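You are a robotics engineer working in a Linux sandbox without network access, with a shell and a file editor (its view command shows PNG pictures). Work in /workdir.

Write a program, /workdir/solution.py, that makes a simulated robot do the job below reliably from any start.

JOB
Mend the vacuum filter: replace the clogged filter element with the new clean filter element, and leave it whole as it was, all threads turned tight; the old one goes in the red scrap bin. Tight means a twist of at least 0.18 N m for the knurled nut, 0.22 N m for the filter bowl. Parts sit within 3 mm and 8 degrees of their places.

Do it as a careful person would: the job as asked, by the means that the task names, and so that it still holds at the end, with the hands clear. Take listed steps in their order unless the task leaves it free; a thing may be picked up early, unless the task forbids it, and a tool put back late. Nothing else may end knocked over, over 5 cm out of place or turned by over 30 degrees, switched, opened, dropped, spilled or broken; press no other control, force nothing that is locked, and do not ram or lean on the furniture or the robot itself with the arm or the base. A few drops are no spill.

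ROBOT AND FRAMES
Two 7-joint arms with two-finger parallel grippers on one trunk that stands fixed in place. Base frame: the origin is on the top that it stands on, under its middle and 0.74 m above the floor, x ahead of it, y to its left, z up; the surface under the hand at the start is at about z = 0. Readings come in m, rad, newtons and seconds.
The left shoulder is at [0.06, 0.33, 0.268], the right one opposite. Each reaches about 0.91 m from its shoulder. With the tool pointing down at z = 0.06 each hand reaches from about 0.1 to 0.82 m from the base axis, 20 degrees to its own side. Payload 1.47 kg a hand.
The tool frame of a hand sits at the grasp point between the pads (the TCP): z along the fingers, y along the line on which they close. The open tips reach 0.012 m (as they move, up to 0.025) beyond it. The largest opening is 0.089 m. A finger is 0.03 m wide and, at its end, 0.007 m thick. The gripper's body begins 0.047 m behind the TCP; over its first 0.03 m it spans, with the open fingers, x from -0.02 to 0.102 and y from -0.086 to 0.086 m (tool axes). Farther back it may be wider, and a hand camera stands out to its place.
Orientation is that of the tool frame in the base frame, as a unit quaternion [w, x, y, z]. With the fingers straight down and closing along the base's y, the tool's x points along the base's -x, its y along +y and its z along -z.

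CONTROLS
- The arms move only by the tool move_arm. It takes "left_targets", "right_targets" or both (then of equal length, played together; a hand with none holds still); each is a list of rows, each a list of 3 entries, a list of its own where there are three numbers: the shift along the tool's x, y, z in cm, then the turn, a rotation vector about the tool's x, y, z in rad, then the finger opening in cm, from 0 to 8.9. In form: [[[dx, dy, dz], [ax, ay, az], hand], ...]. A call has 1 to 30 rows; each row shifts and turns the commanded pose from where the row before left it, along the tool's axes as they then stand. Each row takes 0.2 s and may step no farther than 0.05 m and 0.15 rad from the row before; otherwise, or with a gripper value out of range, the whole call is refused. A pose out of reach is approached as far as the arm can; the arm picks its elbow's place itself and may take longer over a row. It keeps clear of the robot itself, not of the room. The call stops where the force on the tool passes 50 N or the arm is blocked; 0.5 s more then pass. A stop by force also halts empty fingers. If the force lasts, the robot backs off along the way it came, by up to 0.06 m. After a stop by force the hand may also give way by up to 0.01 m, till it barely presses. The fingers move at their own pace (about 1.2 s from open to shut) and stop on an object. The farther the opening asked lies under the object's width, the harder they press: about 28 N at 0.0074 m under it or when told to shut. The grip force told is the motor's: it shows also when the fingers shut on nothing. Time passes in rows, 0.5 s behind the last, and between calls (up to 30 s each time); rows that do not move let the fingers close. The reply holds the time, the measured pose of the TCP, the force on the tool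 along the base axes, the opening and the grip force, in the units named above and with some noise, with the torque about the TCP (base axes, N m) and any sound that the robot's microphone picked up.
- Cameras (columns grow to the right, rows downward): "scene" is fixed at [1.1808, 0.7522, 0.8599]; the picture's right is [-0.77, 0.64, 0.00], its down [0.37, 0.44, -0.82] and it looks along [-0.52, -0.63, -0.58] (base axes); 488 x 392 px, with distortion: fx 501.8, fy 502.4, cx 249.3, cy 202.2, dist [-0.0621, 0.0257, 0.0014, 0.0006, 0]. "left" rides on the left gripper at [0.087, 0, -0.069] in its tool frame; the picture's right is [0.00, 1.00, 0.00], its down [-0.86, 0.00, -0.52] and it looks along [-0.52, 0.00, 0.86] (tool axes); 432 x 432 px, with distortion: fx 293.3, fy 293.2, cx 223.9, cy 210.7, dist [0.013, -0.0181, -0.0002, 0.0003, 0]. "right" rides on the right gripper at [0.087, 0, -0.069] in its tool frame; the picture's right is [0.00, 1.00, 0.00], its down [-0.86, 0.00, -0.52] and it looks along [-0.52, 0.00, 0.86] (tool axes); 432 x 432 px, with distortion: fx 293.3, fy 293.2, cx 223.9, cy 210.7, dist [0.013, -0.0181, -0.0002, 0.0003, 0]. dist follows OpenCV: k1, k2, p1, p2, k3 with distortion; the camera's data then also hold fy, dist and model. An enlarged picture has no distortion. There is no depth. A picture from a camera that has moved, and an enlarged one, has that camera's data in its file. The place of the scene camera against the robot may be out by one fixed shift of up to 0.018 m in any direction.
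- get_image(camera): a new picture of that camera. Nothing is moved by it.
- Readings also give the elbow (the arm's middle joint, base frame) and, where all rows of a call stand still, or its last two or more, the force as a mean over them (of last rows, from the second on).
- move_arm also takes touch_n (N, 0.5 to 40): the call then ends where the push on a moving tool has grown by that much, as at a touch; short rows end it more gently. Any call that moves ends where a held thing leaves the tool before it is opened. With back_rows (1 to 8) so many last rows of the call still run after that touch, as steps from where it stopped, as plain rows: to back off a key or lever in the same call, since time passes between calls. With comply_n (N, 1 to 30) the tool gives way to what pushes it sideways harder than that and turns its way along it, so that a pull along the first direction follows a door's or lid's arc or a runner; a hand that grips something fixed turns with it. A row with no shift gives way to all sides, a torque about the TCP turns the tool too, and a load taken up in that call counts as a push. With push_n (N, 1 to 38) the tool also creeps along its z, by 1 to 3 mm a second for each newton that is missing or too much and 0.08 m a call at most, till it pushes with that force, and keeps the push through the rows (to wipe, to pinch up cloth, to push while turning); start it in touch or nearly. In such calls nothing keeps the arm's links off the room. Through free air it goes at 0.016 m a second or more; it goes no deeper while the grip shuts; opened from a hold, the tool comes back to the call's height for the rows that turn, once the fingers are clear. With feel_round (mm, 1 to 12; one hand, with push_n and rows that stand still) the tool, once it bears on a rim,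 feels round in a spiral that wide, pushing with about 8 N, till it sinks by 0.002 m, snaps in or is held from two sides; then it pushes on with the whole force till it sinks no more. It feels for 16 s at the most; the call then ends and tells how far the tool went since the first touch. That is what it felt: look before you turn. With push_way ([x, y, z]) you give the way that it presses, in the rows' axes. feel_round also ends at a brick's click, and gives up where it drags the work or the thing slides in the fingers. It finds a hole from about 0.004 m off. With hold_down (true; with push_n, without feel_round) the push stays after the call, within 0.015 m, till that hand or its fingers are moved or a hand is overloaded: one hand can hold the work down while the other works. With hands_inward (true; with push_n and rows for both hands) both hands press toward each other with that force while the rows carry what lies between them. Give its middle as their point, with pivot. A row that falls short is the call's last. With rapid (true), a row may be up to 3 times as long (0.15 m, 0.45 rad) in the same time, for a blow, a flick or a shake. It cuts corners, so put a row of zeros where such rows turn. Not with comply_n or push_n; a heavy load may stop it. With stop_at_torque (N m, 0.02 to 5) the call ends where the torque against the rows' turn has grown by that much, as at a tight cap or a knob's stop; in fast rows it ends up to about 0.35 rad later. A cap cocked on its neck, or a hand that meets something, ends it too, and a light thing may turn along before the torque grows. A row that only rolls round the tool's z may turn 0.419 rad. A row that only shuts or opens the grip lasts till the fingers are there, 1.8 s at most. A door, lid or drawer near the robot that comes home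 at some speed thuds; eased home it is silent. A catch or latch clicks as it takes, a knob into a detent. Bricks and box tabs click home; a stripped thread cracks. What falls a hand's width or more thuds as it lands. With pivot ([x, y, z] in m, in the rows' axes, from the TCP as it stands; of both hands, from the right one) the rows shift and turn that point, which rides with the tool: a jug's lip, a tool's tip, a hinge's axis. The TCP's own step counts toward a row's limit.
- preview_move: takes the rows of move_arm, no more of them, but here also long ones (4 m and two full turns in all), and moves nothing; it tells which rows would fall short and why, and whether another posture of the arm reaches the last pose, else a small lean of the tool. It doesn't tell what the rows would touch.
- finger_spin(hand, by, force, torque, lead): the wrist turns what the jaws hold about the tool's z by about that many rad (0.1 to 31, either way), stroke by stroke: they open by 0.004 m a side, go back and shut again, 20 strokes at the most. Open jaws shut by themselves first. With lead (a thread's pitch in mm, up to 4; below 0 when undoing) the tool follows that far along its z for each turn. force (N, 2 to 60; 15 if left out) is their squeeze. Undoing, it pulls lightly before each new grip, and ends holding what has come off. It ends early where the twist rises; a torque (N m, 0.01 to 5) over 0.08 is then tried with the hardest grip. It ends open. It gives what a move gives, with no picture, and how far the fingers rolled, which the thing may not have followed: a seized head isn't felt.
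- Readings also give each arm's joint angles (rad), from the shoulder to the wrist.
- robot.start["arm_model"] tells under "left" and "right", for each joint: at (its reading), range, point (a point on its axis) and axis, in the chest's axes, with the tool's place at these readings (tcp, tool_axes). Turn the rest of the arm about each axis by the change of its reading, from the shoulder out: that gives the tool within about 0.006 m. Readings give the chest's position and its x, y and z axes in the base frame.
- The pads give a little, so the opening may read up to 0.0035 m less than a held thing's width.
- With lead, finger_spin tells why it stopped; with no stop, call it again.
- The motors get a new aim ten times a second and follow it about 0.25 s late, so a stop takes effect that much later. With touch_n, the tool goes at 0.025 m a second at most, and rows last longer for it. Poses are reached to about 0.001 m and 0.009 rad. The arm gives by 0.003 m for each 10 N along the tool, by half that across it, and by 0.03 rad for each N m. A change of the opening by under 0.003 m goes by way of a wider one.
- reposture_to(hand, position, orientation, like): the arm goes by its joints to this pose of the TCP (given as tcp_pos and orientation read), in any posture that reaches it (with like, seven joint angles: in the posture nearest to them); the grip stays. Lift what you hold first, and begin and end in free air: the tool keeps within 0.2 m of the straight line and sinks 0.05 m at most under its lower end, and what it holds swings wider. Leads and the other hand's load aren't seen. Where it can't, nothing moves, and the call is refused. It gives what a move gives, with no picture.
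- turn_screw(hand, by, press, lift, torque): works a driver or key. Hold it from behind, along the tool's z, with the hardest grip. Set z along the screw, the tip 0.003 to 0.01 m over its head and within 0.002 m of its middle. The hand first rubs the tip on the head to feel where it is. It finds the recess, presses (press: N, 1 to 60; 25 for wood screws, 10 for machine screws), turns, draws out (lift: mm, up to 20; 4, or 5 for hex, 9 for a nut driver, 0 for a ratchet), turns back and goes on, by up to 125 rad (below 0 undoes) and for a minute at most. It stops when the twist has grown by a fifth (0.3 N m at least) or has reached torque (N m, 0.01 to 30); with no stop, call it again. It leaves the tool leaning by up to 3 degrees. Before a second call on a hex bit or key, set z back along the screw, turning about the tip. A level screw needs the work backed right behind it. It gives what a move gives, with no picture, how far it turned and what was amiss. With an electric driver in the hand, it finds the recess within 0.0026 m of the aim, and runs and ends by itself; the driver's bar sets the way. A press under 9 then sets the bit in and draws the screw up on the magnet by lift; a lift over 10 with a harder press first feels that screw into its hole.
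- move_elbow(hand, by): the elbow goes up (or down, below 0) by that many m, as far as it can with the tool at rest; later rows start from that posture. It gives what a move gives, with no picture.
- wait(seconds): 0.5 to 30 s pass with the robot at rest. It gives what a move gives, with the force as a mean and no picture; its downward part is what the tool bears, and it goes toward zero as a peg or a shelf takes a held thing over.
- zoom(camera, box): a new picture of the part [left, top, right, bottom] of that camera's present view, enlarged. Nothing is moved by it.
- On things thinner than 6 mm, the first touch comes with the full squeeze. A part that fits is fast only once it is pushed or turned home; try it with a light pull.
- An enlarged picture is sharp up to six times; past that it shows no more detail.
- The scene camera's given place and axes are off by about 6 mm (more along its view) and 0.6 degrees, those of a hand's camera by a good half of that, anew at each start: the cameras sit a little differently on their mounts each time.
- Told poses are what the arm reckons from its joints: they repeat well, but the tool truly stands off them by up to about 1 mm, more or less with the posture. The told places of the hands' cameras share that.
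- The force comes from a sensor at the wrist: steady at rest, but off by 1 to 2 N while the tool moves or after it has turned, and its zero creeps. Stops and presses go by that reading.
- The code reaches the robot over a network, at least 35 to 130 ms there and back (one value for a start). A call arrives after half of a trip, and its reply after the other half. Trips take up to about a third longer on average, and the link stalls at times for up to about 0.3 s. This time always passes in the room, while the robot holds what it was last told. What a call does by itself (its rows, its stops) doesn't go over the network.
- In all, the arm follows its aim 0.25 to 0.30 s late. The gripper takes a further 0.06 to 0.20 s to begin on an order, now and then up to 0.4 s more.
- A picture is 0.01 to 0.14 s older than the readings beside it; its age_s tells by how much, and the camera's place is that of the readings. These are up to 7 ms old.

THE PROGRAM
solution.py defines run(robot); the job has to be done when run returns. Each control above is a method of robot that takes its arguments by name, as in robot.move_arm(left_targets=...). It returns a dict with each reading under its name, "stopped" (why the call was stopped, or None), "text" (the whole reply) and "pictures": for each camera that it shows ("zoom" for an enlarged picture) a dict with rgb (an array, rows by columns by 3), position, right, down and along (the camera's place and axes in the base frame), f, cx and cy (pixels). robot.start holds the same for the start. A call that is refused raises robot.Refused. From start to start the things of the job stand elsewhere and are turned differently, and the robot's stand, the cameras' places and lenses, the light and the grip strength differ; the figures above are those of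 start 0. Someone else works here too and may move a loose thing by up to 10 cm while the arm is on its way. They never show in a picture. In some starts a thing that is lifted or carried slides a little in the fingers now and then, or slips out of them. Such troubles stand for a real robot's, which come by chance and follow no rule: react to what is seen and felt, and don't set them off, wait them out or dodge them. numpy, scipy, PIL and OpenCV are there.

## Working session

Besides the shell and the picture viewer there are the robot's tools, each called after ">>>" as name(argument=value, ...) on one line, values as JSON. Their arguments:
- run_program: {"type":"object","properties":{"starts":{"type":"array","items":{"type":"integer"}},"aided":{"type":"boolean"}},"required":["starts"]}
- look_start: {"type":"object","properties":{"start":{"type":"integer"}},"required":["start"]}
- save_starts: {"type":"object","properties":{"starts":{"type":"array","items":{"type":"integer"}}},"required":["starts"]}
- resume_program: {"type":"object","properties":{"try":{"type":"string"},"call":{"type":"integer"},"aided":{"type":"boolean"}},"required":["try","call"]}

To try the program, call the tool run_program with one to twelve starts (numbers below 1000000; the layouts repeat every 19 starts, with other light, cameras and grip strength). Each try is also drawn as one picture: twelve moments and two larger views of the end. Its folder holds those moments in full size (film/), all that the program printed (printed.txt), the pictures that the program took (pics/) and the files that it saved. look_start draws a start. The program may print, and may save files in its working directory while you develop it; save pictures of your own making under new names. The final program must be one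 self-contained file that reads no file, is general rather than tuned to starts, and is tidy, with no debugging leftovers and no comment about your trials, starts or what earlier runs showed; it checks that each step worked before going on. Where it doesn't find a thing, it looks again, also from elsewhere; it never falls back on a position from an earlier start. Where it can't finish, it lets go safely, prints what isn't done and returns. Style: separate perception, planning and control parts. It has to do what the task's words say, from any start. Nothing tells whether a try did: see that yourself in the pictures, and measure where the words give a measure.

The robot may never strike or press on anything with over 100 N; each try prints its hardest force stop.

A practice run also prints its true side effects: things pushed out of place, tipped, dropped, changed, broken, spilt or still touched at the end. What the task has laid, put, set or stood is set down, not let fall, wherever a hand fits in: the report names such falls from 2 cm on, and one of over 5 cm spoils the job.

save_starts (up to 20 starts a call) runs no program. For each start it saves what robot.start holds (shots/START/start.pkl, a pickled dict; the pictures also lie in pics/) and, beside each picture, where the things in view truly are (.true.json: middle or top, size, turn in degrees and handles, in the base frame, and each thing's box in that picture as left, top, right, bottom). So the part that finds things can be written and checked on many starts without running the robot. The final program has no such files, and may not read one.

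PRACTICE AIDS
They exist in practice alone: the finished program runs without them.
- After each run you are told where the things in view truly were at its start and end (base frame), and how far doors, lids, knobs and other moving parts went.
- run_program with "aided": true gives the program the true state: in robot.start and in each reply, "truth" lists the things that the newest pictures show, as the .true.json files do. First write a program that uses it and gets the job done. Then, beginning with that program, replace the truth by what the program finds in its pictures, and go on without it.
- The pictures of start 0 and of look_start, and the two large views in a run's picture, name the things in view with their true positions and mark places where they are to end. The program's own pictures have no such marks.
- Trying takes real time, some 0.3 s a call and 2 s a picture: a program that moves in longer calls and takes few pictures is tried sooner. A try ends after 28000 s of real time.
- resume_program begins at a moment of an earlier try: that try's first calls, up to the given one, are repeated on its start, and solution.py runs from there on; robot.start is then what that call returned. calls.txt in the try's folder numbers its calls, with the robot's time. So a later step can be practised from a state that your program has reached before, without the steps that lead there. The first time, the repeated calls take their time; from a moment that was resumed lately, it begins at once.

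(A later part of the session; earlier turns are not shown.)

```bash
cd /workdir && cat src/20_planning.py src/30_control.py
```

```text
# ======================================================================== planning

SWINGS = np.linspace(-2.4, 2.4, 17)     # yaws of the tool, from the way that the arm points
TILTS = (-0.6, -0.45, -0.25, 0.0, 0.25, 0.5, 0.7, 0.97)     # a quarter turn that keeps the hand off the table


def bearing(side, point):
    """The way that the arm points when it works at the point."""
    x, y, _ = point - SHOULDERS[side]
    return float(np.arctan2(y, x))


def spare_reach(side, places, tool_z=-UP):
    """How far each place of the TCP is from being too far off, or too near, for the arm."""
    flange = places - 0.247 * tool_z - SHOULDERS[side]
    along = flange @ tool_z
    across = np.linalg.norm(flange - along[..., None] * tool_z, axis=-1)
    return np.minimum(0.644 - np.hypot(along, across - 0.076), apart(flange, np.zeros(3)) - 0.17)


def passing_gap(part):
    """A finger gap that passes round the part."""
    return 2 * part.radius + 0.019


def upright_tilt(grip):
    """The tilt of the tool at which a part, lying so in the tool frame, is upright."""
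    tilt = float(np.arctan2(grip.axis[0], -grip.axis[2]))
    return tilt if abs(tilt) > 0.025 else 0.0


def resting_tilt(grip):
    """A tilt at which the part can be put on the table, and by how many quarter turns it is then from upright."""
    tilts = wrapped(upright_tilt(grip) + np.pi / 2 * np.array([0, 1, -1, 2]))
    allowed = np.clip(tilts, TILTS[0] - 0.05, TILTS[-1] + 0.08)
    best = np.argmax(abs(tilts - allowed) < 0.15)
    return round(float(allowed[best]), 6), (0, 1, 1, 2)[best]


def grip_on(part, lie, place, axes):
    """How the part lies in the frame of a tool that stands so, once the fingers have centred it."""
    grip = Lie(((lie.foot - place) @ axes) * [1, 0, 1], unit((lie.axis @ axes) * [1, 0, 1]))
    if part.reversible and abs(upright_tilt(grip) - np.mean(TILTS)) > np.pi / 2:
        return Lie(grip.point(part.height), -grip.axis)
    return grip


def regrips(part, grip, tilt):
    """How often the part has to be put down and taken anew before it is well held, upright at that tilt."""
    slid = grip.point(part.hold) - PAD * UP
    if abs(upright_tilt(grip) - tilt) < 0.1 and abs(slid[0]) < 0.01 and abs(slid[2]) < 0.003 + 0.15 * part.height:
        return 0
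    return 1 + resting_tilt(grip)[1]


def rested(part, lie):
    """How a part comes to rest on the table when it is let go so, just over it."""
    axis = np.sign(lie.axis[2]) * UP if abs(lie.axis[2]) > 0.7 else unit(at(lie.axis, 0))
    lie = lie_about(part, lie.middle(part), axis)
    return lie.moved(-lie.bottom(part) * UP)


def loaded_balls(part, grip, gap):
    """Balls that fill the hand, opened so far, and the part in it."""
    skin = grip.skin(part)
    return np.vstack([hand_balls(gap), np.c_[skin, np.zeros(len(skin))]])


class Bench:
    """What is known of the table and the things on it, and the choice of poses and ways among them."""

    def __init__(self, views, stud):
        self.views, self.stud, self.bin = views, stud, None
        self.fitted = [OLD, CAP, NUT, BOWL]
        self.loose, self.lost = {}, {}
        self.cells = grid((0.35, 0.0), 0.8, 0.005)
        self.bare = bare_table(views, self.cells)
        self.mark(apart(self.cells, stud) < 0.08)
        scrap_bin = find_bin(views)
        if scrap_bin:
            self.put_bin(scrap_bin, views)
        self.inland = 0.005 * ndimage.distance_transform_edt(table_top(self.bare))

    # ---- what is where

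    def mark(self, known):
        """Note cells as known. What is neither that nor bare table counts as clutter: leaflet, wall, table's edge."""
        self.bare |= known | ndimage.binary_closing(self.bare | known, np.ones((4, 4)))
        self.clutter = 0.005 * (ndimage.distance_transform_edt(self.bare) - ndimage.distance_transform_edt(~self.bare))

    def put_bin(self, scrap_bin, views):
        self.bin = scrap_bin
        from_bin, red = self.from_bin(self.cells), np.any([view.shows("red", self.cells) for view in views], 0)
        self.mark((from_bin < 0.02) | (from_bin < 0.1) & red)

    def lose(self, part, near):
        self.fitted = [other for other in self.fitted if other is not part]
        self.loose.pop(part, None)
        self.lost[part] = near

    def note(self, part, lie):
        self.lost.pop(part, None)
        if apart(lie.foot, self.stud) < 0.0025 and lie.axis[2] > 0.99 and lie.foot[2] < part.seat + part.travel + 0.001:
            self.fitted.append(part)
        else:
            self.loose[part] = lie
            self.mark(apart(self.cells, lie.middle(part)) < part.radius + 0.015)

    def lookup(self, chart, points):
        index = ((points[..., :2] - self.cells[0, 0, :2]) / 0.005).reshape(-1, 2).T
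        return ndimage.map_coordinates(chart, index, order=1, mode="nearest").reshape(points.shape[:-1])

    def from_bin(self, points, box=BIN_OUTSIDE):
        return outside_box((points - self.bin[0]) @ about_z(self.bin[1]), box)

    def is_scrapped(self):
        return OLD in self.loose and self.from_bin(self.loose[OLD].middle(OLD), BIN_INSIDE) < 0 \
            and self.loose[OLD].bottom(OLD) < 0.02

    def filter_top(self):
        askew = [lie.skin(part)[:, 2].max() for part, lie in self.loose.items() if apart(lie.foot, self.stud) < 0.03]
        return max([STUD_TOP + 0.04 * bool(self.lost), *askew] + [part.seat + part.height for part in self.fitted])

    def posts(self, but=None):
        """Upright cylinders (middle, radius, height) round the filter, the loose parts and the robot's feet."""
        posts = [(self.stud, 0.073, 0.014), (self.stud, 0.055, 0.05), (self.stud, 0.028, self.filter_top()),
                 (np.zeros(3), 0.05, 0.12), (np.array([0.04, 0, 0]), 0.035, 0.12), (np.array([-0.05, 0, 0]), 0.05, 0.5)]
        posts += [(shoulder, *size) for shoulder in SHOULDERS.values() for size in ((0.07, 0.1), (0.045, 0.35))]
        for part, lie in self.loose.items():
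            if part is not but:
                skin = lie.skin(part)
                posts.append((lie.middle(part), apart(skin, lie.middle(part)).max(), skin[:, 2].max()))
        return posts

    def suspects(self, views, part):
        """Places at which a lost part may have its middle, the likeliest first."""
        near = self.lost[part]
        points = grid(near, 0.48, 0.004)[..., None, :] + np.array([0.01, 0.03, 0.05])[:, None] * UP
        score = find_loose(views, part, points)
        by_filter = apart(points, self.stud) < 0.09
        score[by_filter] -= 0.8 * np.maximum(find_loose(self.views, part, points[by_filter]), 0)
        score *= (self.lookup(self.inland, points) > 0.03) & (self.lookup(self.clutter, points) > -0.025)
        for other, lie in self.loose.items():
            score *= apart(points, lie.middle(other)) > other.radius + 0.01
        places = peaks(points, score * (1 - apart(points, near)), 0.05, 4)
        if apart(near, self.stud) < 0.08 and BOWL not in self.fitted:
            places.insert(0, at(self.stud, part.seat + part.height / 2 + 0.01))
        return places

    # ---- room to move

    def clearance(self, side, points, but=None):
        """Distance of points on that arm from everything but the table top and the named part."""
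        z, clutter = points[..., 2], self.lookup(self.clutter, points)
        sides = [(apart(points, middle) - radius, z - top) for middle, radius, top in self.posts(but)]
        sides.append((apart(points, SHOULDERS[OTHER[side]]) - 0.12, abs(z - 0.27) - 0.17))
        if self.bin:
            sides.append((np.maximum(self.from_bin(points), -self.from_bin(points, BIN_INSIDE)), z - BIN_RIM))
        gaps = [np.where((a > 0) & (b > 0), np.hypot(a, b), np.maximum(a, b)) for a, b in sides]
        slope = np.max([clutter, 0.37 * (z - 0.03) + 0.93 * clutter, z - 0.27], 0)
        return np.min(gaps + [slope], 0)

    def room(self, side, pose, balls, but=None, enough=0.025):
        """The least clearance of the balls and the wrist in a pose, which may have many places."""
        inward = -heading(bearing(side, pose.pos.reshape(-1, 3).mean(0))) @ pose.axes
        balls = np.vstack([balls, (*0.076 * unit(inward[:2]), -0.25, 0.055)])
        gaps = self.clearance(side, pose.pos[..., None, :] + balls[:, :3] @ pose.axes.T, but) - balls[:, 3]
        return np.minimum(gaps.min(-1), enough) + 0.05 * (np.minimum(gaps, 0.05).mean(-1) - 0.05)

    def route(self, side, start, goal, balls):
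        """Waypoints up, across and down, as low as leaves room."""
        def merit(way):
            room = min(self.room(side, pose, balls, enough=0.015) for pose in way[0].steps_to(way[1], 0.02))
            short = min(min(spare_reach(side, pose.pos, pose.axes[:, 2]) for pose in way[:2]), 0)
            return room + 3 * short - 0.02 * (way[0].pos[2] + way[1].pos[2])
        return max(([start.at(max(z, start.pos[2])), goal.at(max(z, goal.pos[2])), goal]
                    for z in np.arange(0.12, 0.41, 0.02)), key=merit)

    def handiest_side(self):
        things = np.array([self.stud, self.stud, self.bin[0] if self.bin else self.stud])
        return min(SHOULDERS, key=lambda side: ((apart(things, SHOULDERS[side]) - 0.43) ** 4).sum())

    def lookout(self, side, point):
        """The place nearest over the point at which the hand can turn round, clear of walls and of the robot."""
        cells, out = self.cells, apart(self.cells, SHOULDERS[side])
        room = np.min([out - 0.28, 0.6 - out, apart(cells, SHOULDERS[OTHER[side]]) - 0.26,
                       apart(cells, np.zeros(3)) - 0.16, cells[..., 0] - 0.12, self.inland - 0.14], 0)
        merit = 10 * np.minimum(room, 0) - apart(cells, point)
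        return at(cells[np.unravel_index(merit.argmax(), merit.shape)], 0.31)

    # ---- poses, each with its merit and best first

    def grip_poses(self, side, part, tilt, swing):
        """Poses for taking a loose part that is wanted upright at that tilt."""
        lie = self.loose[part]
        way, lying = bearing(side, lie.foot), np.hypot(*lie.axis[:2])
        along = wrapped(np.arctan2(lie.axis[1], lie.axis[0]) - way + np.array([0, np.pi]))
        place = lie.point(part.height / 2 + (part.hold - part.height / 2) * lie.axis[2])
        options = []
        for turn, lean in product(along[abs(along) < 2.8] if lying > 0.15 else SWINGS, {tilt, *TILTS}):
            pad = PAD * UP + lying ** 2 * np.array([np.copysign(0.005, lean - 0.2), 0, 0.006])
            pose = pose_with(pad, place, way + turn, lean)
            pose = pose.at(max(pose.pos[2], max(lie.bottom(part), 0) + finger_depth(lean) + 0.0005))
            if spare_reach(side, np.array([pose.pos, pose.pos + 0.1 * UP]), pose.axes[:, 2]).min() > 0:
                work = 0.02 * regrips(part, grip_on(part, lie, pose.pos, pose.axes), tilt) + 0.01 * abs(lean - tilt)
                room = self.room(side, pose, hand_balls(passing_gap(part)), part)
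                options.append((room - work - 0.0005 * abs(turn - swing), pose))
        return best_first(options)

    def free_spots(self, part, sides):
        """Places near the filter where the part is clear of everything and in easy reach of those arms."""
        spots = grid(self.stud, 0.4, 0.01)
        gaps = [self.lookup(self.clutter, spots) - 0.04, self.from_bin(spots) - 0.015]
        gaps += [apart(spots, middle) - radius - 0.4 * min(top, 0.25) for middle, radius, top in self.posts(part)]
        gaps += [apart(spots, SHOULDERS[OTHER[side]]) - 0.19 for side in sides]
        room = np.minimum(np.min(gaps, 0) - part.radius - 0.3 * part.height, 0.042)
        reach = np.minimum(np.min([spare_reach(side, spots + 0.15 * UP) for side in sides], 0), 0.11)
        merit = room + 0.4 * reach + 2 * np.minimum(reach - 0.01, 0) - 0.2 * apart(spots, self.stud)
        merit[(room < 0) | (reach < 0)] = -1
        return [(merit[apart(spots, spot) == 0][0], spot) for spot in peaks(spots, merit, -1, 40)]

    def resting_poses(self, side, taker, part, grip, swing):
        """Poses that put a held part on the table, as nearly upright as can be, for the taker to take it again."""
        tilt, quarters = resting_tilt(grip)
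        balls, options = loaded_balls(part, grip, passing_gap(part)), []
        for (merit, spot), turn in product(self.free_spots(part, {side, taker}), SWINGS):
            middle = at(spot, part.radius if quarters == 1 else part.height / 2)
            poses = [pose_with(grip.middle(part), middle, bearing(side, spot) + turn, tilt)]
            if quarters == 1:
                x, y, _ = poses[0].axes @ grip.axis
                poses.append(pose_with(PAD * UP, middle, np.arctan2(y, x), TILTS[0]))
                merit -= 0.02 * abs(wrapped(poses[1].yaw - bearing(taker, spot)))
            reach = min(spare_reach(side, pose.pos + 0.1 * UP, pose.axes[:, 2]) for pose in poses)
            if reach > 0:
                merit += 3 * min(self.room(side, pose, balls, part) for pose in poses) + 0.5 * min(reach, 0.08)
                options.append((merit - 0.0015 * abs(turn - swing) - 0.015 * abs(turn * tilt), poses[0]))
        return best_first(options)

    def stud_poses(self, side, tool_point, z, balls, tilt, swing):
        """Poses that bring a point of the tool to that height on the filter's axis."""
        poses = [pose_with(tool_point, at(self.stud, z), bearing(side, self.stud) + turn, tilt) for turn in SWINGS]
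        return best_first((self.room(side, pose, balls[balls[:, 2] < -0.05]) - 0.002 * abs(turn - swing), pose)
                          for turn, pose in zip(SWINGS, poses))

    def bin_poses(self, side, grip, tilts):
        """Poses that stand the gripped old element in the bin, or hold it just over its floor."""
        local = np.array(list(product(np.linspace(-0.015, 0.015, 5), np.linspace(-0.025, 0.045, 8), (0, 0.007, 0.014))))
        places = local @ about_z(self.bin[1]).T + self.bin[0]
        balls, options = loaded_balls(OLD, grip, 2 * OLD.radius + 0.008), []
        for turn, tilt in product(np.linspace(-2.6, 2.6, 27), tilts):
            pose = pose_with(grip.middle(OLD), np.zeros(3), bearing(side, self.bin[0]) + turn, tilt)
            pose = replace(pose, pos=places + at(pose.pos, BIN_FLOOR - (grip.skin(OLD) @ pose.axes[2]).min()))
            reach = np.minimum(*(spare_reach(side, pose.pos + z * UP, pose.axes[:, 2]) for z in (0, 0.09)))
            if reach.max() > 0:
                merit = (self.room(side, pose, balls, OLD, 0.015) - 0.5 * local[:, 2] + 0.2 * np.minimum(reach, 0.02)
                         - 0.005 * abs(tilt) - 0.02 * abs(tilt - upright_tilt(grip)) - 0.0003 * abs(turn) - (reach < 0))
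                options.append((merit.max(), replace(pose, pos=pose.pos[merit.argmax()])))
        return best_first(options)

    def scrap_poses(self, side):
        """Poses in the bin for all the tilts with which the old element might be taken."""
        ups = {tilt: Pose(np.zeros(3), 0.0, tilt).axes[2] for tilt in TILTS[:-1]}
        return best_first(option for tilt, up in ups.items()
                          for option in self.bin_poses(side, Lie(PAD * UP - OLD.hold * up, up), [tilt]))

# ======================================================================== control

class Trouble(Exception):
    """A step did not work."""


class Lost(Trouble):
    """A part is not where it was thought to be."""

    def __init__(self, part, how):
        super().__init__(f"the {part.name} {how}")
        self.part = part


class Arm:
    """One arm with its gripper and camera. It keeps track of the pose that the robot was last told."""

    def __init__(self, robot, side):
        self.robot, self.side = robot, side
        self.reading = robot.start
        self.gap = WIDE_OPEN
        self.part = self.grip = None
        self.parked = False
        self.eye_shift = np.zeros(3)
        self.home = bearing(side, self.place)
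        self.lens = dict(robot.start["pictures"][side])
        self.lens["position"] = np.array(self.lens["position"]) - self.place
        for key in ("position", "right", "down", "along"):
            self.lens[key] = np.array(self.lens[key]) @ self.axes
        self.adopt_measured()

    def read(self, name):
        return np.array(self.reading[f"{self.side}_{name}"], float)

    @property
    def place(self):
        return self.read("tcp_pos")

    @property
    def axes(self):
        return Rotation.from_quat(np.roll(self.read("orientation"), -1)).as_matrix()

    @property
    def wrist(self):
        """The last joint's angle, counted like yaw."""
        return self.read("joint angles")[6] * (1 if self.side == "left" else -1)

    @property
    def swing(self):
        return self.pose.yaw - bearing(self.side, self.pose.pos)

    def adopt_measured(self):
        """Go on from where the tool is measured to be."""
        axes = self.told_axes = self.axes
        near = bearing(self.side, self.place) + self.wrist
        yaw = near + wrapped(np.arctan2(axes[0, 1], -axes[1, 1]) - near)
        tilt = np.arctan2(axes[2, 0], -axes[2, 2])
        self.pose = Pose(self.place, yaw, tilt if abs(tilt) > 0.025 else 0.0)

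    def rows(self, poses, gap):
        place, axes, rows = self.pose.pos, self.told_axes, []
        for pose in poses:
            turn = Rotation.from_matrix(axes.T @ pose.axes).as_rotvec()
            rows.append([np.round(100 * (pose.pos - place) @ axes, 5).tolist(), np.round(turn, 7).tolist(), round(100 * gap, 2)])
            place, axes = pose.pos, pose.axes
        return rows

    def steps(self, goals, step):
        poses = [] if np.allclose(self.told_axes, self.pose.axes) else [self.pose]
        for start, goal in zip((self.pose, *goals), goals):
            if not (np.allclose(start.pos, goal.pos) and np.allclose((start.yaw, start.tilt), (goal.yaw, goal.tilt))):
                poses += start.steps_to(goal, step)
        return poses or [self.pose]

    def can_go(self, *goals):
        poses = self.steps(goals, 0.08)
        poses = poses[::-1][::len(poses) // 30 + 1][::-1]
        try:
            return "every row is in reach" in self.robot.preview_move(**{f"{self.side}_targets": self.rows(poses, self.gap)})
        except self.robot.Refused:
            return False

    def move(self, *goals, step=0.04, loaded=False, **options):
        """Go through the poses. True if a touch or twist that was asked for ended the move."""
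        poses = self.steps(goals, step)
        self.parked = False
        while poses:
            batch, poses = poses[:30], poses[30:]
            self.reading = self.robot.move_arm(**{f"{self.side}_targets": self.rows(batch, self.gap)}, **options)
            self.pose, self.told_axes = batch[-1], batch[-1].axes
            stopped = self.reading["stopped"]
            miss = np.linalg.norm(self.place - self.pose.pos) + 0.05 * np.linalg.norm(self.axes - self.told_axes)
            if stopped and "touch_n" in options and apart(self.place, self.pose.pos) < 0.003:
                self.pose = self.pose.at(self.place[2])
            elif stopped or "push_n" in options or miss > (0.008 if loaded else 0.0025):
                self.adopt_measured()
            if self.part and not self.holds(self.part):
                part, self.part = self.part, None
                raise Lost(part, "slipped out of the fingers")
            if stopped and options or "push_n" in options:
                return True
            if stopped or miss > 0.01:
                raise Trouble(f"the {self.side} arm did not get where it was sent")
        return False

    def lower(self, z, force=4):
        """Go straight down to that height. True if something was touched first."""
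        return self.move(self.pose.at(z), step=0.005, touch_n=force)

    def open(self, gap):
        self.part, self.gap = None, gap
        self.move(loaded=True)

    def holds(self, part):
        return abs(self.read("finger_gap") - 2 * part.radius) < 0.0045

    def shut(self, part):
        self.gap = 2 * part.radius - 0.01
        self.move(loaded=True)
        if not self.holds(part) or self.read("finger_force") < 8:
            self.move(loaded=True)
        if not self.holds(part):
            self.open(passing_gap(part))
            raise Lost(part, "is not between the fingers")

    def take(self, part, lie):
        """Note that the part, lying so, is now in the hand."""
        self.part, self.grip = part, grip_on(part, lie, self.place, self.axes)

    def held(self):
        return Lie(self.place + self.axes @ self.grip.foot, self.axes @ self.grip.axis)

    def balls(self):
        """Balls that fill the hand and what it holds."""
        return loaded_balls(self.part, self.grip, passing_gap(self.part)) if self.part else hand_balls(self.gap)

    def use_tool(self, name, **arguments):
        self.reading = getattr(self.robot, name)(hand=self.side, **arguments)
        self.adopt_measured()

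    def raise_elbow(self, limit):
        """Bring the elbow back over the line from shoulder to hand, if it has strayed beyond the limit."""
        across = heading(bearing(self.side, self.place) + np.pi / 2)
        if abs((self.read("elbow") - SHOULDERS[self.side]) @ across) > limit:
            self.use_tool("move_elbow", by=0.2)

    def home_pose(self, out, z):
        return Pose(at(SHOULDERS[self.side] + out * heading(self.home), z), self.home)

    def park(self):
        """Stand the arm up over its own foot, out of the other arm's way."""
        self.move(self.home_pose(0.3, 0.57), self.home_pose(0.22, 0.63), step=0.048)
        self.parked = True

    def would_see(self, pose, point):
        lens = View(self.lens, hidden=finger_corners(WIDE_OPEN))
        return lens.shows("any", (grid(point, 0.03, 0.03) + point[2] * UP - pose.pos) @ pose.axes).all()

    def picture(self):
        hidden = list(finger_corners(float(self.read("finger_gap"))) @ self.axes.T + self.place)
        if self.part:
            hidden.append(self.held().skin(self.part))
        picture = self.robot.get_image(camera=self.side)["pictures"][self.side]
        return View(picture, self.axes @ self.eye_shift, hidden)

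    def close_up(self, points, margin):
        """An enlarged view of the points and that much around them."""
        lens = View(self.lens, self.eye_shift)
        pixels, depths = lens.project((points - self.place) @ self.axes)
        size = min(lens.clear.shape)
        half = np.clip(np.ptp(pixels, axis=0).max() / 2 + margin * lens.focal[0] / depths.mean(), size / 12, size / 2)
        middle = np.clip((pixels.min(0) + pixels.max(0)) / 2, half, size - half)
        box = np.rint(np.r_[middle - half, middle + half]).astype(int).tolist()
        return View(self.robot.zoom(camera=self.side, box=box)["pictures"]["zoom"], self.axes @ self.eye_shift)
```

```bash
cd /workdir && cat src/40_job.py
```

```text
STROKE = 5.4    # turn of the wrist between two grips on a thread
TRIES = 8       # at one step


def convincing(part, match):
    return match > 0.63 * part.clear_match


class Job:
    """The steps of the repair. The main arm does them; the other helps where that one cannot reach."""

    def __init__(self, robot):
        self.arms = {side: Arm(robot, side) for side in SHOULDERS}
        self.troubles = Trouble, robot.Refused
        self.arm = self.main = self.bench = None
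        self.balked = []

    # ---- getting about

    def use(self, side):
        """Work with that arm from now on, while the other stands clear."""
        other = self.arms[OTHER[side]]
        if other is self.arm:
            self.travel(other.home_pose(0.36, 0.33))
        if not other.parked:
            other.park()
        self.arm = self.arms[side]
        return self.arm

    def way_to(self, goal):
        return self.bench.route(self.arm.side, self.arm.pose, goal, self.arm.balls())

    def travel(self, goal):
        self.arm.move(*self.way_to(goal), step=0.03 if self.arm.part else 0.045)
        self.arm.raise_elbow(0.05)

    def over(self, pose):
        """The pose raised until hand and load are above the loose things and, if near it, above the filter."""
        balls, bench = self.arm.balls(), self.bench
        height = bench.filter_top() + 0.014 if apart(pose.pos, bench.stud) < 0.07 else 0.1
        return pose.at(max(pose.pos[2], height - (balls[:, :3] @ pose.axes[2] - balls[:, 3]).min()))

    def withdraw(self):
        if self.over(self.arm.pose).pos[2] > self.arm.pose.pos[2]:
            self.arm.move(self.over(self.arm.pose), step=0.025)

    def reachable(self, options):
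        """The best of the options that the arm can get to and has not been balked at, or None."""
        for merit, pose in options[:100]:
            balked = any(apart(pose.pos, old.pos) < 0.02 and np.allclose(pose.axes, old.axes, atol=0.4) for old in self.balked)
            if not balked and self.arm.can_go(*self.way_to(self.over(pose)), pose):
                return merit, pose
        return None

    def approach(self, options, what):
        """Go over the best reachable pose, and give that pose."""
        option = self.reachable(options)
        if not option:
            self.balked = []
            raise Trouble(f"{what} is out of reach")
        self.travel(self.over(option[1]))
        return option[1]

    # ---- finding things

    def turn_round(self, place, swings=(-2.1, 0.0, 2.1)):
        """Stop at the place with each of the swings in turn."""
        arm = self.arm
        if not arm.part:
            arm.gap = WIDE_OPEN
        for swing in sorted(swings, reverse=bool(arm.swing > 0)):
            self.travel(Pose(place, bearing(arm.side, place) + swing))
            yield arm

    def look_over(self, point):
        return [arm.picture() for arm in self.turn_round(self.bench.lookout(self.arm.side, point))]

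    def look_about(self, point):
        """Sets of wide views: twice from over the point, then from places round it."""
        places = [self.bench.lookout(self.arm.side, point)] * 2
        for way in heading(np.arange(6) * np.pi / 3):
            place = self.bench.lookout(self.arm.side, point + 0.25 * way)
            if apart(places, place).min() > 0.12:
                places.append(place)
        return map(self.look_over, places)

    def survey(self):
        """Find the filter and the bin, and choose the main arm."""
        if self.arm:
            self.travel(self.arm.home_pose(0.36, 0.33))
        views = []
        for arm in [self.arm] if self.arm else self.arms.values():
            start = arm.pose
            for swing in np.copysign(2.1, arm.swing) * np.array([1, 0, -1]):
                arm.move(replace(start, yaw=bearing(arm.side, start.pos) + swing))
                views.append(arm.picture())
        views += self.bench.views if self.bench else []
        for stud in find_filter(views) or [np.array([0.45, 0.0, 0.0])]:
            self.bench = Bench(views, stud)
            self.main = self.bench.handiest_side()
            self.use(self.main)
            views += self.look_over(stud)
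            foot = at(min(find_filter(views[-3:]) or [stud], key=lambda place: apart(place, stud)), NUT.seat)
            match, nut = fit_near(self.arm.close_up(Lie(foot, UP).skin(NUT), 0.025), NUT, Lie(foot, UP), 0.02, 0.007)
            if match > 0.35:
                self.bench = Bench(views, at(nut.foot, 0))
                if self.calibrate():
                    break
        else:
            raise Trouble("the filter is not in sight")
        if not self.bench.bin:
            self.bench = Bench(views + self.seek_bin(self.bench.stud), self.bench.stud)
        self.bench.lose(NEW, self.bench.stud)

    def calibrate(self):
        """Look at the nut from all sides: that gives the filter's axis, and how the camera sits on the hand."""
        bench = self.bench
        guess, rows, seen = Lie(at(bench.stud, NUT.seat), UP), [], []
        for swings in ((-2.1, 0.0, 2.1), (-2.6, -1.0, 1.0)):
            for arm in self.turn_round(at(bench.stud, bench.filter_top() + 0.03), swings):
                match, lie = fit_near(arm.close_up(guess.skin(NUT), 0.02), NUT, guess, 0.02, 0.007)
                if match > 0.45:
                    rows.append(np.c_[np.eye(3)[:, :2], -arm.axes])
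                    seen.append(lie.foot - NUT.seat * UP)
            for chosen in combinations(range(len(seen)), 3):
                left, right = np.vstack([rows[i] for i in chosen]), np.concatenate([seen[i] for i in chosen])
                answer, _, _, spread = np.linalg.lstsq(left, right, rcond=None)
                if abs(left @ answer - right).max() < 0.0012 and spread.min() > 1:
                    bench.stud, arm.eye_shift = at(answer, 0), arm.eye_shift + answer[2:]
                    return True
        return False

    def seek_bin(self, near):
        """Find the bin anew. Gives the views that show it."""
        for views in self.look_about(near):
            found = find_bin(views)
            if found:
                self.bench.put_bin(found, views)
                return views
        raise Trouble("the scrap bin is not in sight")

    def examine(self, part, middle):
        """Look from three sides at a place where the part may be. Gives the best match and lie."""
        arm, bench = self.arm, self.bench
        place = bench.lookout(arm.side, middle)
        poses = {swing: Pose(place, bearing(arm.side, place) + swing) for swing in SWINGS[1:-1]}
        swings = [swing for swing, pose in poses.items() if arm.would_see(pose, middle)]
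        if not swings:
            return 0.0, None
        low = min(middle[2] + 0.16, place[2])
        room = min(bench.room(arm.side, pose.at(low), hand_balls(WIDE_OPEN)) for pose in poses.values())
        if apart(place, middle) < 0.02 and room > 0.008:
            place = at(place, low)
        views = [arm.close_up(middle[None], 0.02 + np.hypot(part.radius, 0.7 * part.height))
                 for arm in self.turn_round(place, {swings[0], swings[len(swings) // 2], swings[-1]})]
        return fit_anyhow(views, part, middle)

    def locate(self, part, hints=()):
        """Find a lost part: at the hinted places, else wherever a look about suggests."""
        bench = self.bench
        self.use(self.main)
        for places in chain([hints], (bench.suspects(views, part) for views in self.look_about(bench.lost[part]))):
            fits = [(0.0, None)]
            for place in places:
                fits.append(self.examine(part, place))
                if fits[-1][0] > 0.9 * part.clear_match:
                    break
            match, lie = best_of(fits)
            if convincing(part, match):
                bench.note(part, lie)
                return
        raise Trouble(f"the {part.name} is not to be found")

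    def find_spare(self):
        if NEW in self.bench.lost:
            self.locate(NEW, self.bench.suspects(self.bench.views, NEW))

    def see_fitted(self, part, expected):
        """Height of the part's foot on the filter; the expected one if the picture does not tell."""
        stud = self.bench.stud
        match, lie = fit_on_stud(self.arm.close_up(Lie(at(stud, part.seat + 0.004), UP).skin(part), 0.01), part, stud)
        return lie.foot[2] if convincing(part, match) else expected

    def see_loose(self, part, reach):
        """Measure the part where it is thought to lie. Gives how far it is from there."""
        old = self.bench.loose[part]
        raised = old.bottom(part) > 0.001
        unsure = 0.007 if raised or self.arm.side != self.main else 0.0
        match, lie = fit_near(self.arm.close_up(old.skin(part), reach + 0.004), part, old, reach, unsure)
        if not convincing(part, match):
            raise Lost(part, "is not where it was")
        shift = (lie.middle(part) - old.middle(part)) * [1, 1, raised]
        self.bench.loose[part] = old.moved(shift)
        return shift

    def see_held(self):
        """Measure how the part now sits in the fingers."""
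        arm = self.arm
        if arm.side == self.main:
            match, lie = fit_held(arm.close_up(arm.held().skin(arm.part), 0.01), arm.part, arm.held(), arm.axes)
            if convincing(arm.part, match):
                arm.take(arm.part, lie)

    # ---- on the table

    def pick_up(self, part, taker, tilt):
        """Take a loose part, with the taker's hand if that reaches it."""
        bench = self.bench
        for side in (taker, OTHER[taker]):
            options = bench.grip_poses(side, part, tilt if side == taker else 0.0, 2.4 if part.pitch else self.arms[side].swing)
            option = options and self.use(side) and self.reachable(options)
            if option:
                break
        arm = self.arm
        arm.gap = passing_gap(part) + (0.008 if side != self.main else 0.0)
        pose = self.approach([option] if option else [], f"the {part.name}")
        pose = pose.moved(self.see_loose(part, 0.02))
        arm.move(pose.at(arm.pose.pos[2]))
        touched = arm.lower(pose.pos[2]) and arm.place[2] > pose.pos[2] + 0.002 + 0.1 * part.height
        pose = pose.moved(self.see_loose(part, 0.006))
        if touched:
            self.balked.append(pose)
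            raise Trouble(f"the fingers do not get round the {part.name}")
        if np.linalg.norm(pose.pos - arm.place) > 0.001:
            arm.move(arm.pose.moved(pose.pos - arm.place), step=0.005, touch_n=4)
        arm.shut(part)
        arm.take(part, bench.loose.pop(part))
        self.withdraw()

    def set_down(self, pose, gap):
        """Lower the held part until it touches, and let go."""
        arm, part = self.arm, self.arm.part
        arm.lower(arm.pose.pos[2] - arm.held().bottom(part) - 0.005, 3)
        lie = arm.held()
        if lie.bottom(part) > 0.02:
            self.balked.append(pose)
            raise Trouble(f"something is in the way of the {part.name}")
        self.bench.note(part, rested(part, lie))
        arm.open(gap)
        self.withdraw()

    def put_aside(self, taker):
        """Put the held part on a free spot of the table, as nearly upright as the grip allows."""
        arm, part = self.arm, self.arm.part
        pose = self.approach(self.bench.resting_poses(arm.side, taker, part, arm.grip, arm.swing), "every free spot")
        self.see_held()
        tilt, _ = resting_tilt(arm.grip)
        if 0.05 < abs(tilt - pose.tilt) < 0.5:
            arm.move(pose_with(arm.grip.middle(part), arm.held().middle(part), pose.yaw, tilt))
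        self.set_down(pose, passing_gap(part))

    def fetch(self, part, side, tilt):
        """Get the part into that hand, upright at that tilt, by way of the table as often as it takes."""
        for _ in range(6):
            if not self.arm.part:
                self.pick_up(part, side, tilt)
            if self.arm.side == side and not regrips(part, self.arm.grip, tilt):
                return
            self.put_aside(side)
            middle = self.bench.loose[part].middle(part)
            self.bench.lose(part, middle)
            self.locate(part, [middle])
        raise Trouble(f"the {part.name} cannot be got upright")

    def plan_scrapping(self):
        """The arm that takes the old element to the bin, and the tilt that it needs there."""
        plans = []
        for side in (self.main, OTHER[self.main]):
            options = self.bench.scrap_poses(side)
            if options and not (plans and plans[0][0] > min(options[0][0] - 0.003, 0.003)):
                option = self.use(side) and self.reachable(options)
                plans += [(option[0], (side, option[1].tilt))] if option else []
        if not plans:
            self.balked = []
            raise Trouble("the scrap bin is out of reach")
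        return best_of(plans)[1]

    def put_in_bin(self):
        arm, bench = self.arm, self.bench
        option = self.reachable(bench.bin_poses(arm.side, arm.grip, upright_tilt(arm.grip) + np.array([0, -0.12, 0.12])))
        if not option:
            self.put_aside(self.main)
            raise Trouble("the scrap bin is out of reach")
        self.travel(self.over(option[1]))
        if not bin_is_there(arm.picture(), bench.bin):
            expected = bench.bin[0]
            self.seek_bin(expected)
            if apart(expected, bench.bin[0]) > 0.015:
                raise Trouble("the scrap bin has been moved")
            self.travel(self.over(option[1]))
        self.see_held()
        self.set_down(option[1], 2 * OLD.radius + 0.01)

    # ---- on the filter

    def grip_pose(self, part, foot_z, yaw, tilt=0.0):
        return pose_with(PAD * UP, at(self.bench.stud, foot_z + part.hold), yaw, tilt)

    def middle_yaw(self):
        """The yaw over the filter at which the wrist is in the middle of its range."""
        arm = self.arm
        return bearing(arm.side, self.bench.stud) + arm.swing - 1.06 * arm.wrist

    def regrip(self, part, way, expected):
        """Open, wind the wrist back for a stroke that way (+1 undoes), and grip again. Gives the part's height."""
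        arm = self.arm
        if arm.gap < 2 * part.radius:
            arm.open(2 * part.radius + 0.011)
        arm.raise_elbow(0.11)
        arm.move(Pose(at(self.bench.stud, arm.pose.pos[2]), self.middle_yaw() - way * STROKE / 2))
        foot_z = self.see_fitted(part, expected)
        pose = self.grip_pose(part, foot_z, arm.pose.yaw)
        if abs(pose.pos[2] - arm.pose.pos[2]) > 0.0012:
            arm.move(pose)
        arm.shut(part)
        return foot_z

    def unscrew(self, part, foot_z):
        """Turn the part off under a light pull, until it follows a lift."""
        arm, stud = self.arm, self.bench.stud
        lead = part.pitch * STROKE / (2 * np.pi)
        heights = []
        for _ in range(16):
            heights.append(self.regrip(part, 1, foot_z))
            if len(heights) > 2 and heights[-1] - heights[-3] < 0.6 * lead and heights[-1] < part.seat + part.travel / 2:
                arm.use_tool("finger_spin", by=-2.0, force=60, lead=-1000 * part.pitch)
                heights = []
                continue
            start, foot_z = arm.pose, heights[-1] + lead
            slow = [start.screwed(stud, turn, 0) for turn in np.arange(0.06, 0.5, 0.06)] if len(heights) == 1 else []
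            end = start.screwed(stud, STROKE, lead)
            arm.move(*slow, (slow or [start])[-1].moved(0.0015 * UP), end.moved(0.0015 * UP), loaded=True)
            if foot_z > part.seat + 0.7 * part.travel:
                if not arm.move(end.moved(0.0065 * UP), step=0.0025, touch_n=4, loaded=True):
                    arm.take(part, Lie(at(arm.place, arm.place[2] - start.pos[2] + heights[-1]), UP))
                    return
            arm.move(end, loaded=True)
        raise Trouble(f"the {part.name} does not come off its thread")

    def take_off(self, part, tilt=0.0):
        """Lift the topmost part off the filter."""
        arm, bench = self.use(self.main), self.bench
        arm.gap = passing_gap(part)
        pose = self.approach(bench.stud_poses(arm.side, PAD * UP, part.seat + part.hold, arm.balls(), tilt,
                                              -2.4 if part.pitch else arm.swing), "the filter")
        foot_z = self.see_fitted(part, part.seat)
        z = pose.pos[2] + foot_z - part.seat
        if arm.lower(z, 6) and arm.place[2] > z + 0.003:
            raise Lost(part, "is in the way of the fingers")
        if part.pitch:
            self.unscrew(part, foot_z)
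        else:
            arm.shut(part)
            arm.take(part, Lie(at(bench.stud, foot_z), UP))
        bench.fitted.remove(part)
        self.withdraw()

    def put_on(self):
        """Bring the held part down over the stud until it rests on its seat or on the start of its thread."""
        arm, bench, part = self.arm, self.bench, self.arm.part
        entry, rest = bench.filter_top(), part.seat + part.travel
        yaw = self.approach(bench.stud_poses(arm.side, arm.grip.foot, rest, arm.balls(), upright_tilt(arm.grip),
                                             2.4 if part.pitch else arm.swing), "the filter").yaw
        self.see_held()
        if regrips(part, arm.grip, 0.0):
            raise Trouble(f"the {part.name} has slid in the fingers")
        arm.move(pose_with(arm.grip.foot, at(bench.stud, entry + 0.006), yaw, upright_tilt(arm.grip)))
        arm.lower(arm.pose.pos[2] - (entry - rest) - 0.012, 3 if part.pitch else 7)
        if arm.held().foot[2] > rest + 0.0012:
            self.see_held()
        if arm.held().foot[2] > rest + 0.0012 and apart(arm.held().foot, bench.stud) < 0.003:
            arm.move(push_n=8, feel_round=4, loaded=True)
            self.see_held()
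        if arm.held().foot[2] > rest + 0.0015:
            raise Trouble(f"the {part.name} does not go on")
        bench.fitted.append(part)
        arm.part = None

    def wind_up(self, part):
        """Turn on in small steps from a fresh grip. True if the part bears well over the twist asked for."""
        arm = self.arm
        rest, twists = arm.read("torque")[2], []
        for _ in range(14):
            arm.move(arm.pose.screwed(self.bench.stud, -0.1, 0), loaded=True)
            twists.append(arm.read("torque")[2] - rest)
            if twists[-1] > 2 * part.tight or len(twists) > 3 and min(twists[-4:]) > 1.3 * part.tight:
                return True
            if len(twists) > 3 and max(twists[-4:]) < 0.8 * part.tight:
                return False
        arm.use_tool("finger_spin", by=2.0, force=60, torque=1.5 * part.tight, lead=1000 * part.pitch)
        return "torque asked for" in (arm.reading["stopped"] or "")

    def screw_down(self, part):
        """Turn the gripped part down its thread until it is seated and tight."""
        arm, stud = self.arm, self.bench.stud
        lead, high = part.pitch / (2 * np.pi), part.travel
        start = arm.pose.moved(-0.0004 * UP)
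        for _ in range(14):
            turn = self.middle_yaw() - STROKE / 2 - start.yaw
            shares = np.linspace(0, 1, int(abs(turn) / (0.14 if start.tilt else 0.41)) + 2)
            stopped = arm.move(*(start.screwed(stud, s * turn, s * np.clip(-high, lead * turn, 0)) for s in shares),
                               loaded=True, stop_at_torque=0.25)
            high = self.regrip(part, -1, part.seat + high + lead * (arm.pose.yaw - start.yaw)) - part.seat
            if stopped and high > 0.0025:
                raise Trouble(f"the {part.name} binds above its seat")
            if (stopped or high < 0.0002) and self.wind_up(part):
                return
            start = arm.pose
        raise Trouble(f"the {part.name} does not get tight")

    # ---- whole steps; each can be taken up again after a trouble

    def remove(self, part):
        if part in self.bench.fitted:
            self.take_off(part)
        elif part in self.bench.loose and apart(self.bench.loose[part].middle(part), self.bench.stud) < 0.09:
            self.pick_up(part, self.main, 0.0)
        if self.arm.part:
            self.put_aside(self.main)

    def scrap(self):
        if self.bench.is_scrapped():
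            return
        if not self.arm.part:
            side, tilt = self.plan_scrapping()
            if OLD in self.bench.fitted:
                self.take_off(OLD, tilt if side == self.main else 0.0)
            self.fetch(OLD, side, tilt)
        self.put_in_bin()

    def install(self, part):
        if part in self.bench.fitted:
            self.take_off(part)
        self.fetch(part, self.main, 0.0)
        self.put_on()
        if part.pitch:
            self.screw_down(part)
        self.arm.open(passing_gap(part))
        self.withdraw()
        if self.see_fitted(part, part.seat if part.pitch else np.inf) > part.seat + 0.002:
            raise Lost(part, "is not down on its seat")

    def let_go(self):
        """Get the hand clear; fingers that hold no loose part open first."""
        arm = self.arm
        if not arm.part and arm.read("finger_force") > 3:
            arm.open(min(float(arm.read("finger_gap")) + 0.015, WIDE_OPEN))
        self.withdraw()

    def stand_clear(self):
        if self.arm.part:
            self.put_aside(self.arm.side)
        self.travel(Pose(self.bench.lookout(self.arm.side, self.arm.place), self.arm.pose.yaw))

    def steps(self):
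        return [("find the filter and the scrap bin", self.survey), ("find the clean element", self.find_spare),
                *((f"take off the {part.name}", partial(self.remove, part)) for part in (BOWL, NUT, CAP)),
                ("put the clogged element in the bin", self.scrap),
                *((f"fit the {part.name}", partial(self.install, part)) for part in (NEW, CAP, NUT, BOWL)),
                ("take the hand away", self.stand_clear)]

    def attempt(self, step):
        """Do a step. After a trouble, get clear, find what was lost and take the step up again."""
        for tries in range(1, TRIES + 1):
            try:
                if tries > 1 and self.arm:
                    self.let_go()
                    for part in list(self.bench.lost):
                        self.locate(part)
                return step()
            except self.troubles as trouble:
                if isinstance(trouble, Lost):
                    self.bench.lose(trouble.part, self.arm.place)
                if tries == TRIES:
                    raise

    def give_up(self):
        """Put down what is held, on a free spot or else just where the hand is, and get clear."""
        with suppress(*self.troubles):
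            self.let_go()
            self.stand_clear()
        if self.arm.part:
            with suppress(*self.troubles):
                self.arm.lower(0.0, 3)
                self.arm.open(passing_gap(self.arm.part))
                self.withdraw()


def run(robot):
    job = Job(robot)
    steps = job.steps()
    for done, (_, step) in enumerate(steps):
        try:
            job.attempt(step)
        except job.troubles as trouble:
            if job.arm:
                job.give_up()
            print(f"Stopped because {trouble}. Not done: {'; '.join(name for name, _ in steps[done:])}.")
            return
    print("The element is changed, nut and bowl are tight, and the old element is in the bin.")
```

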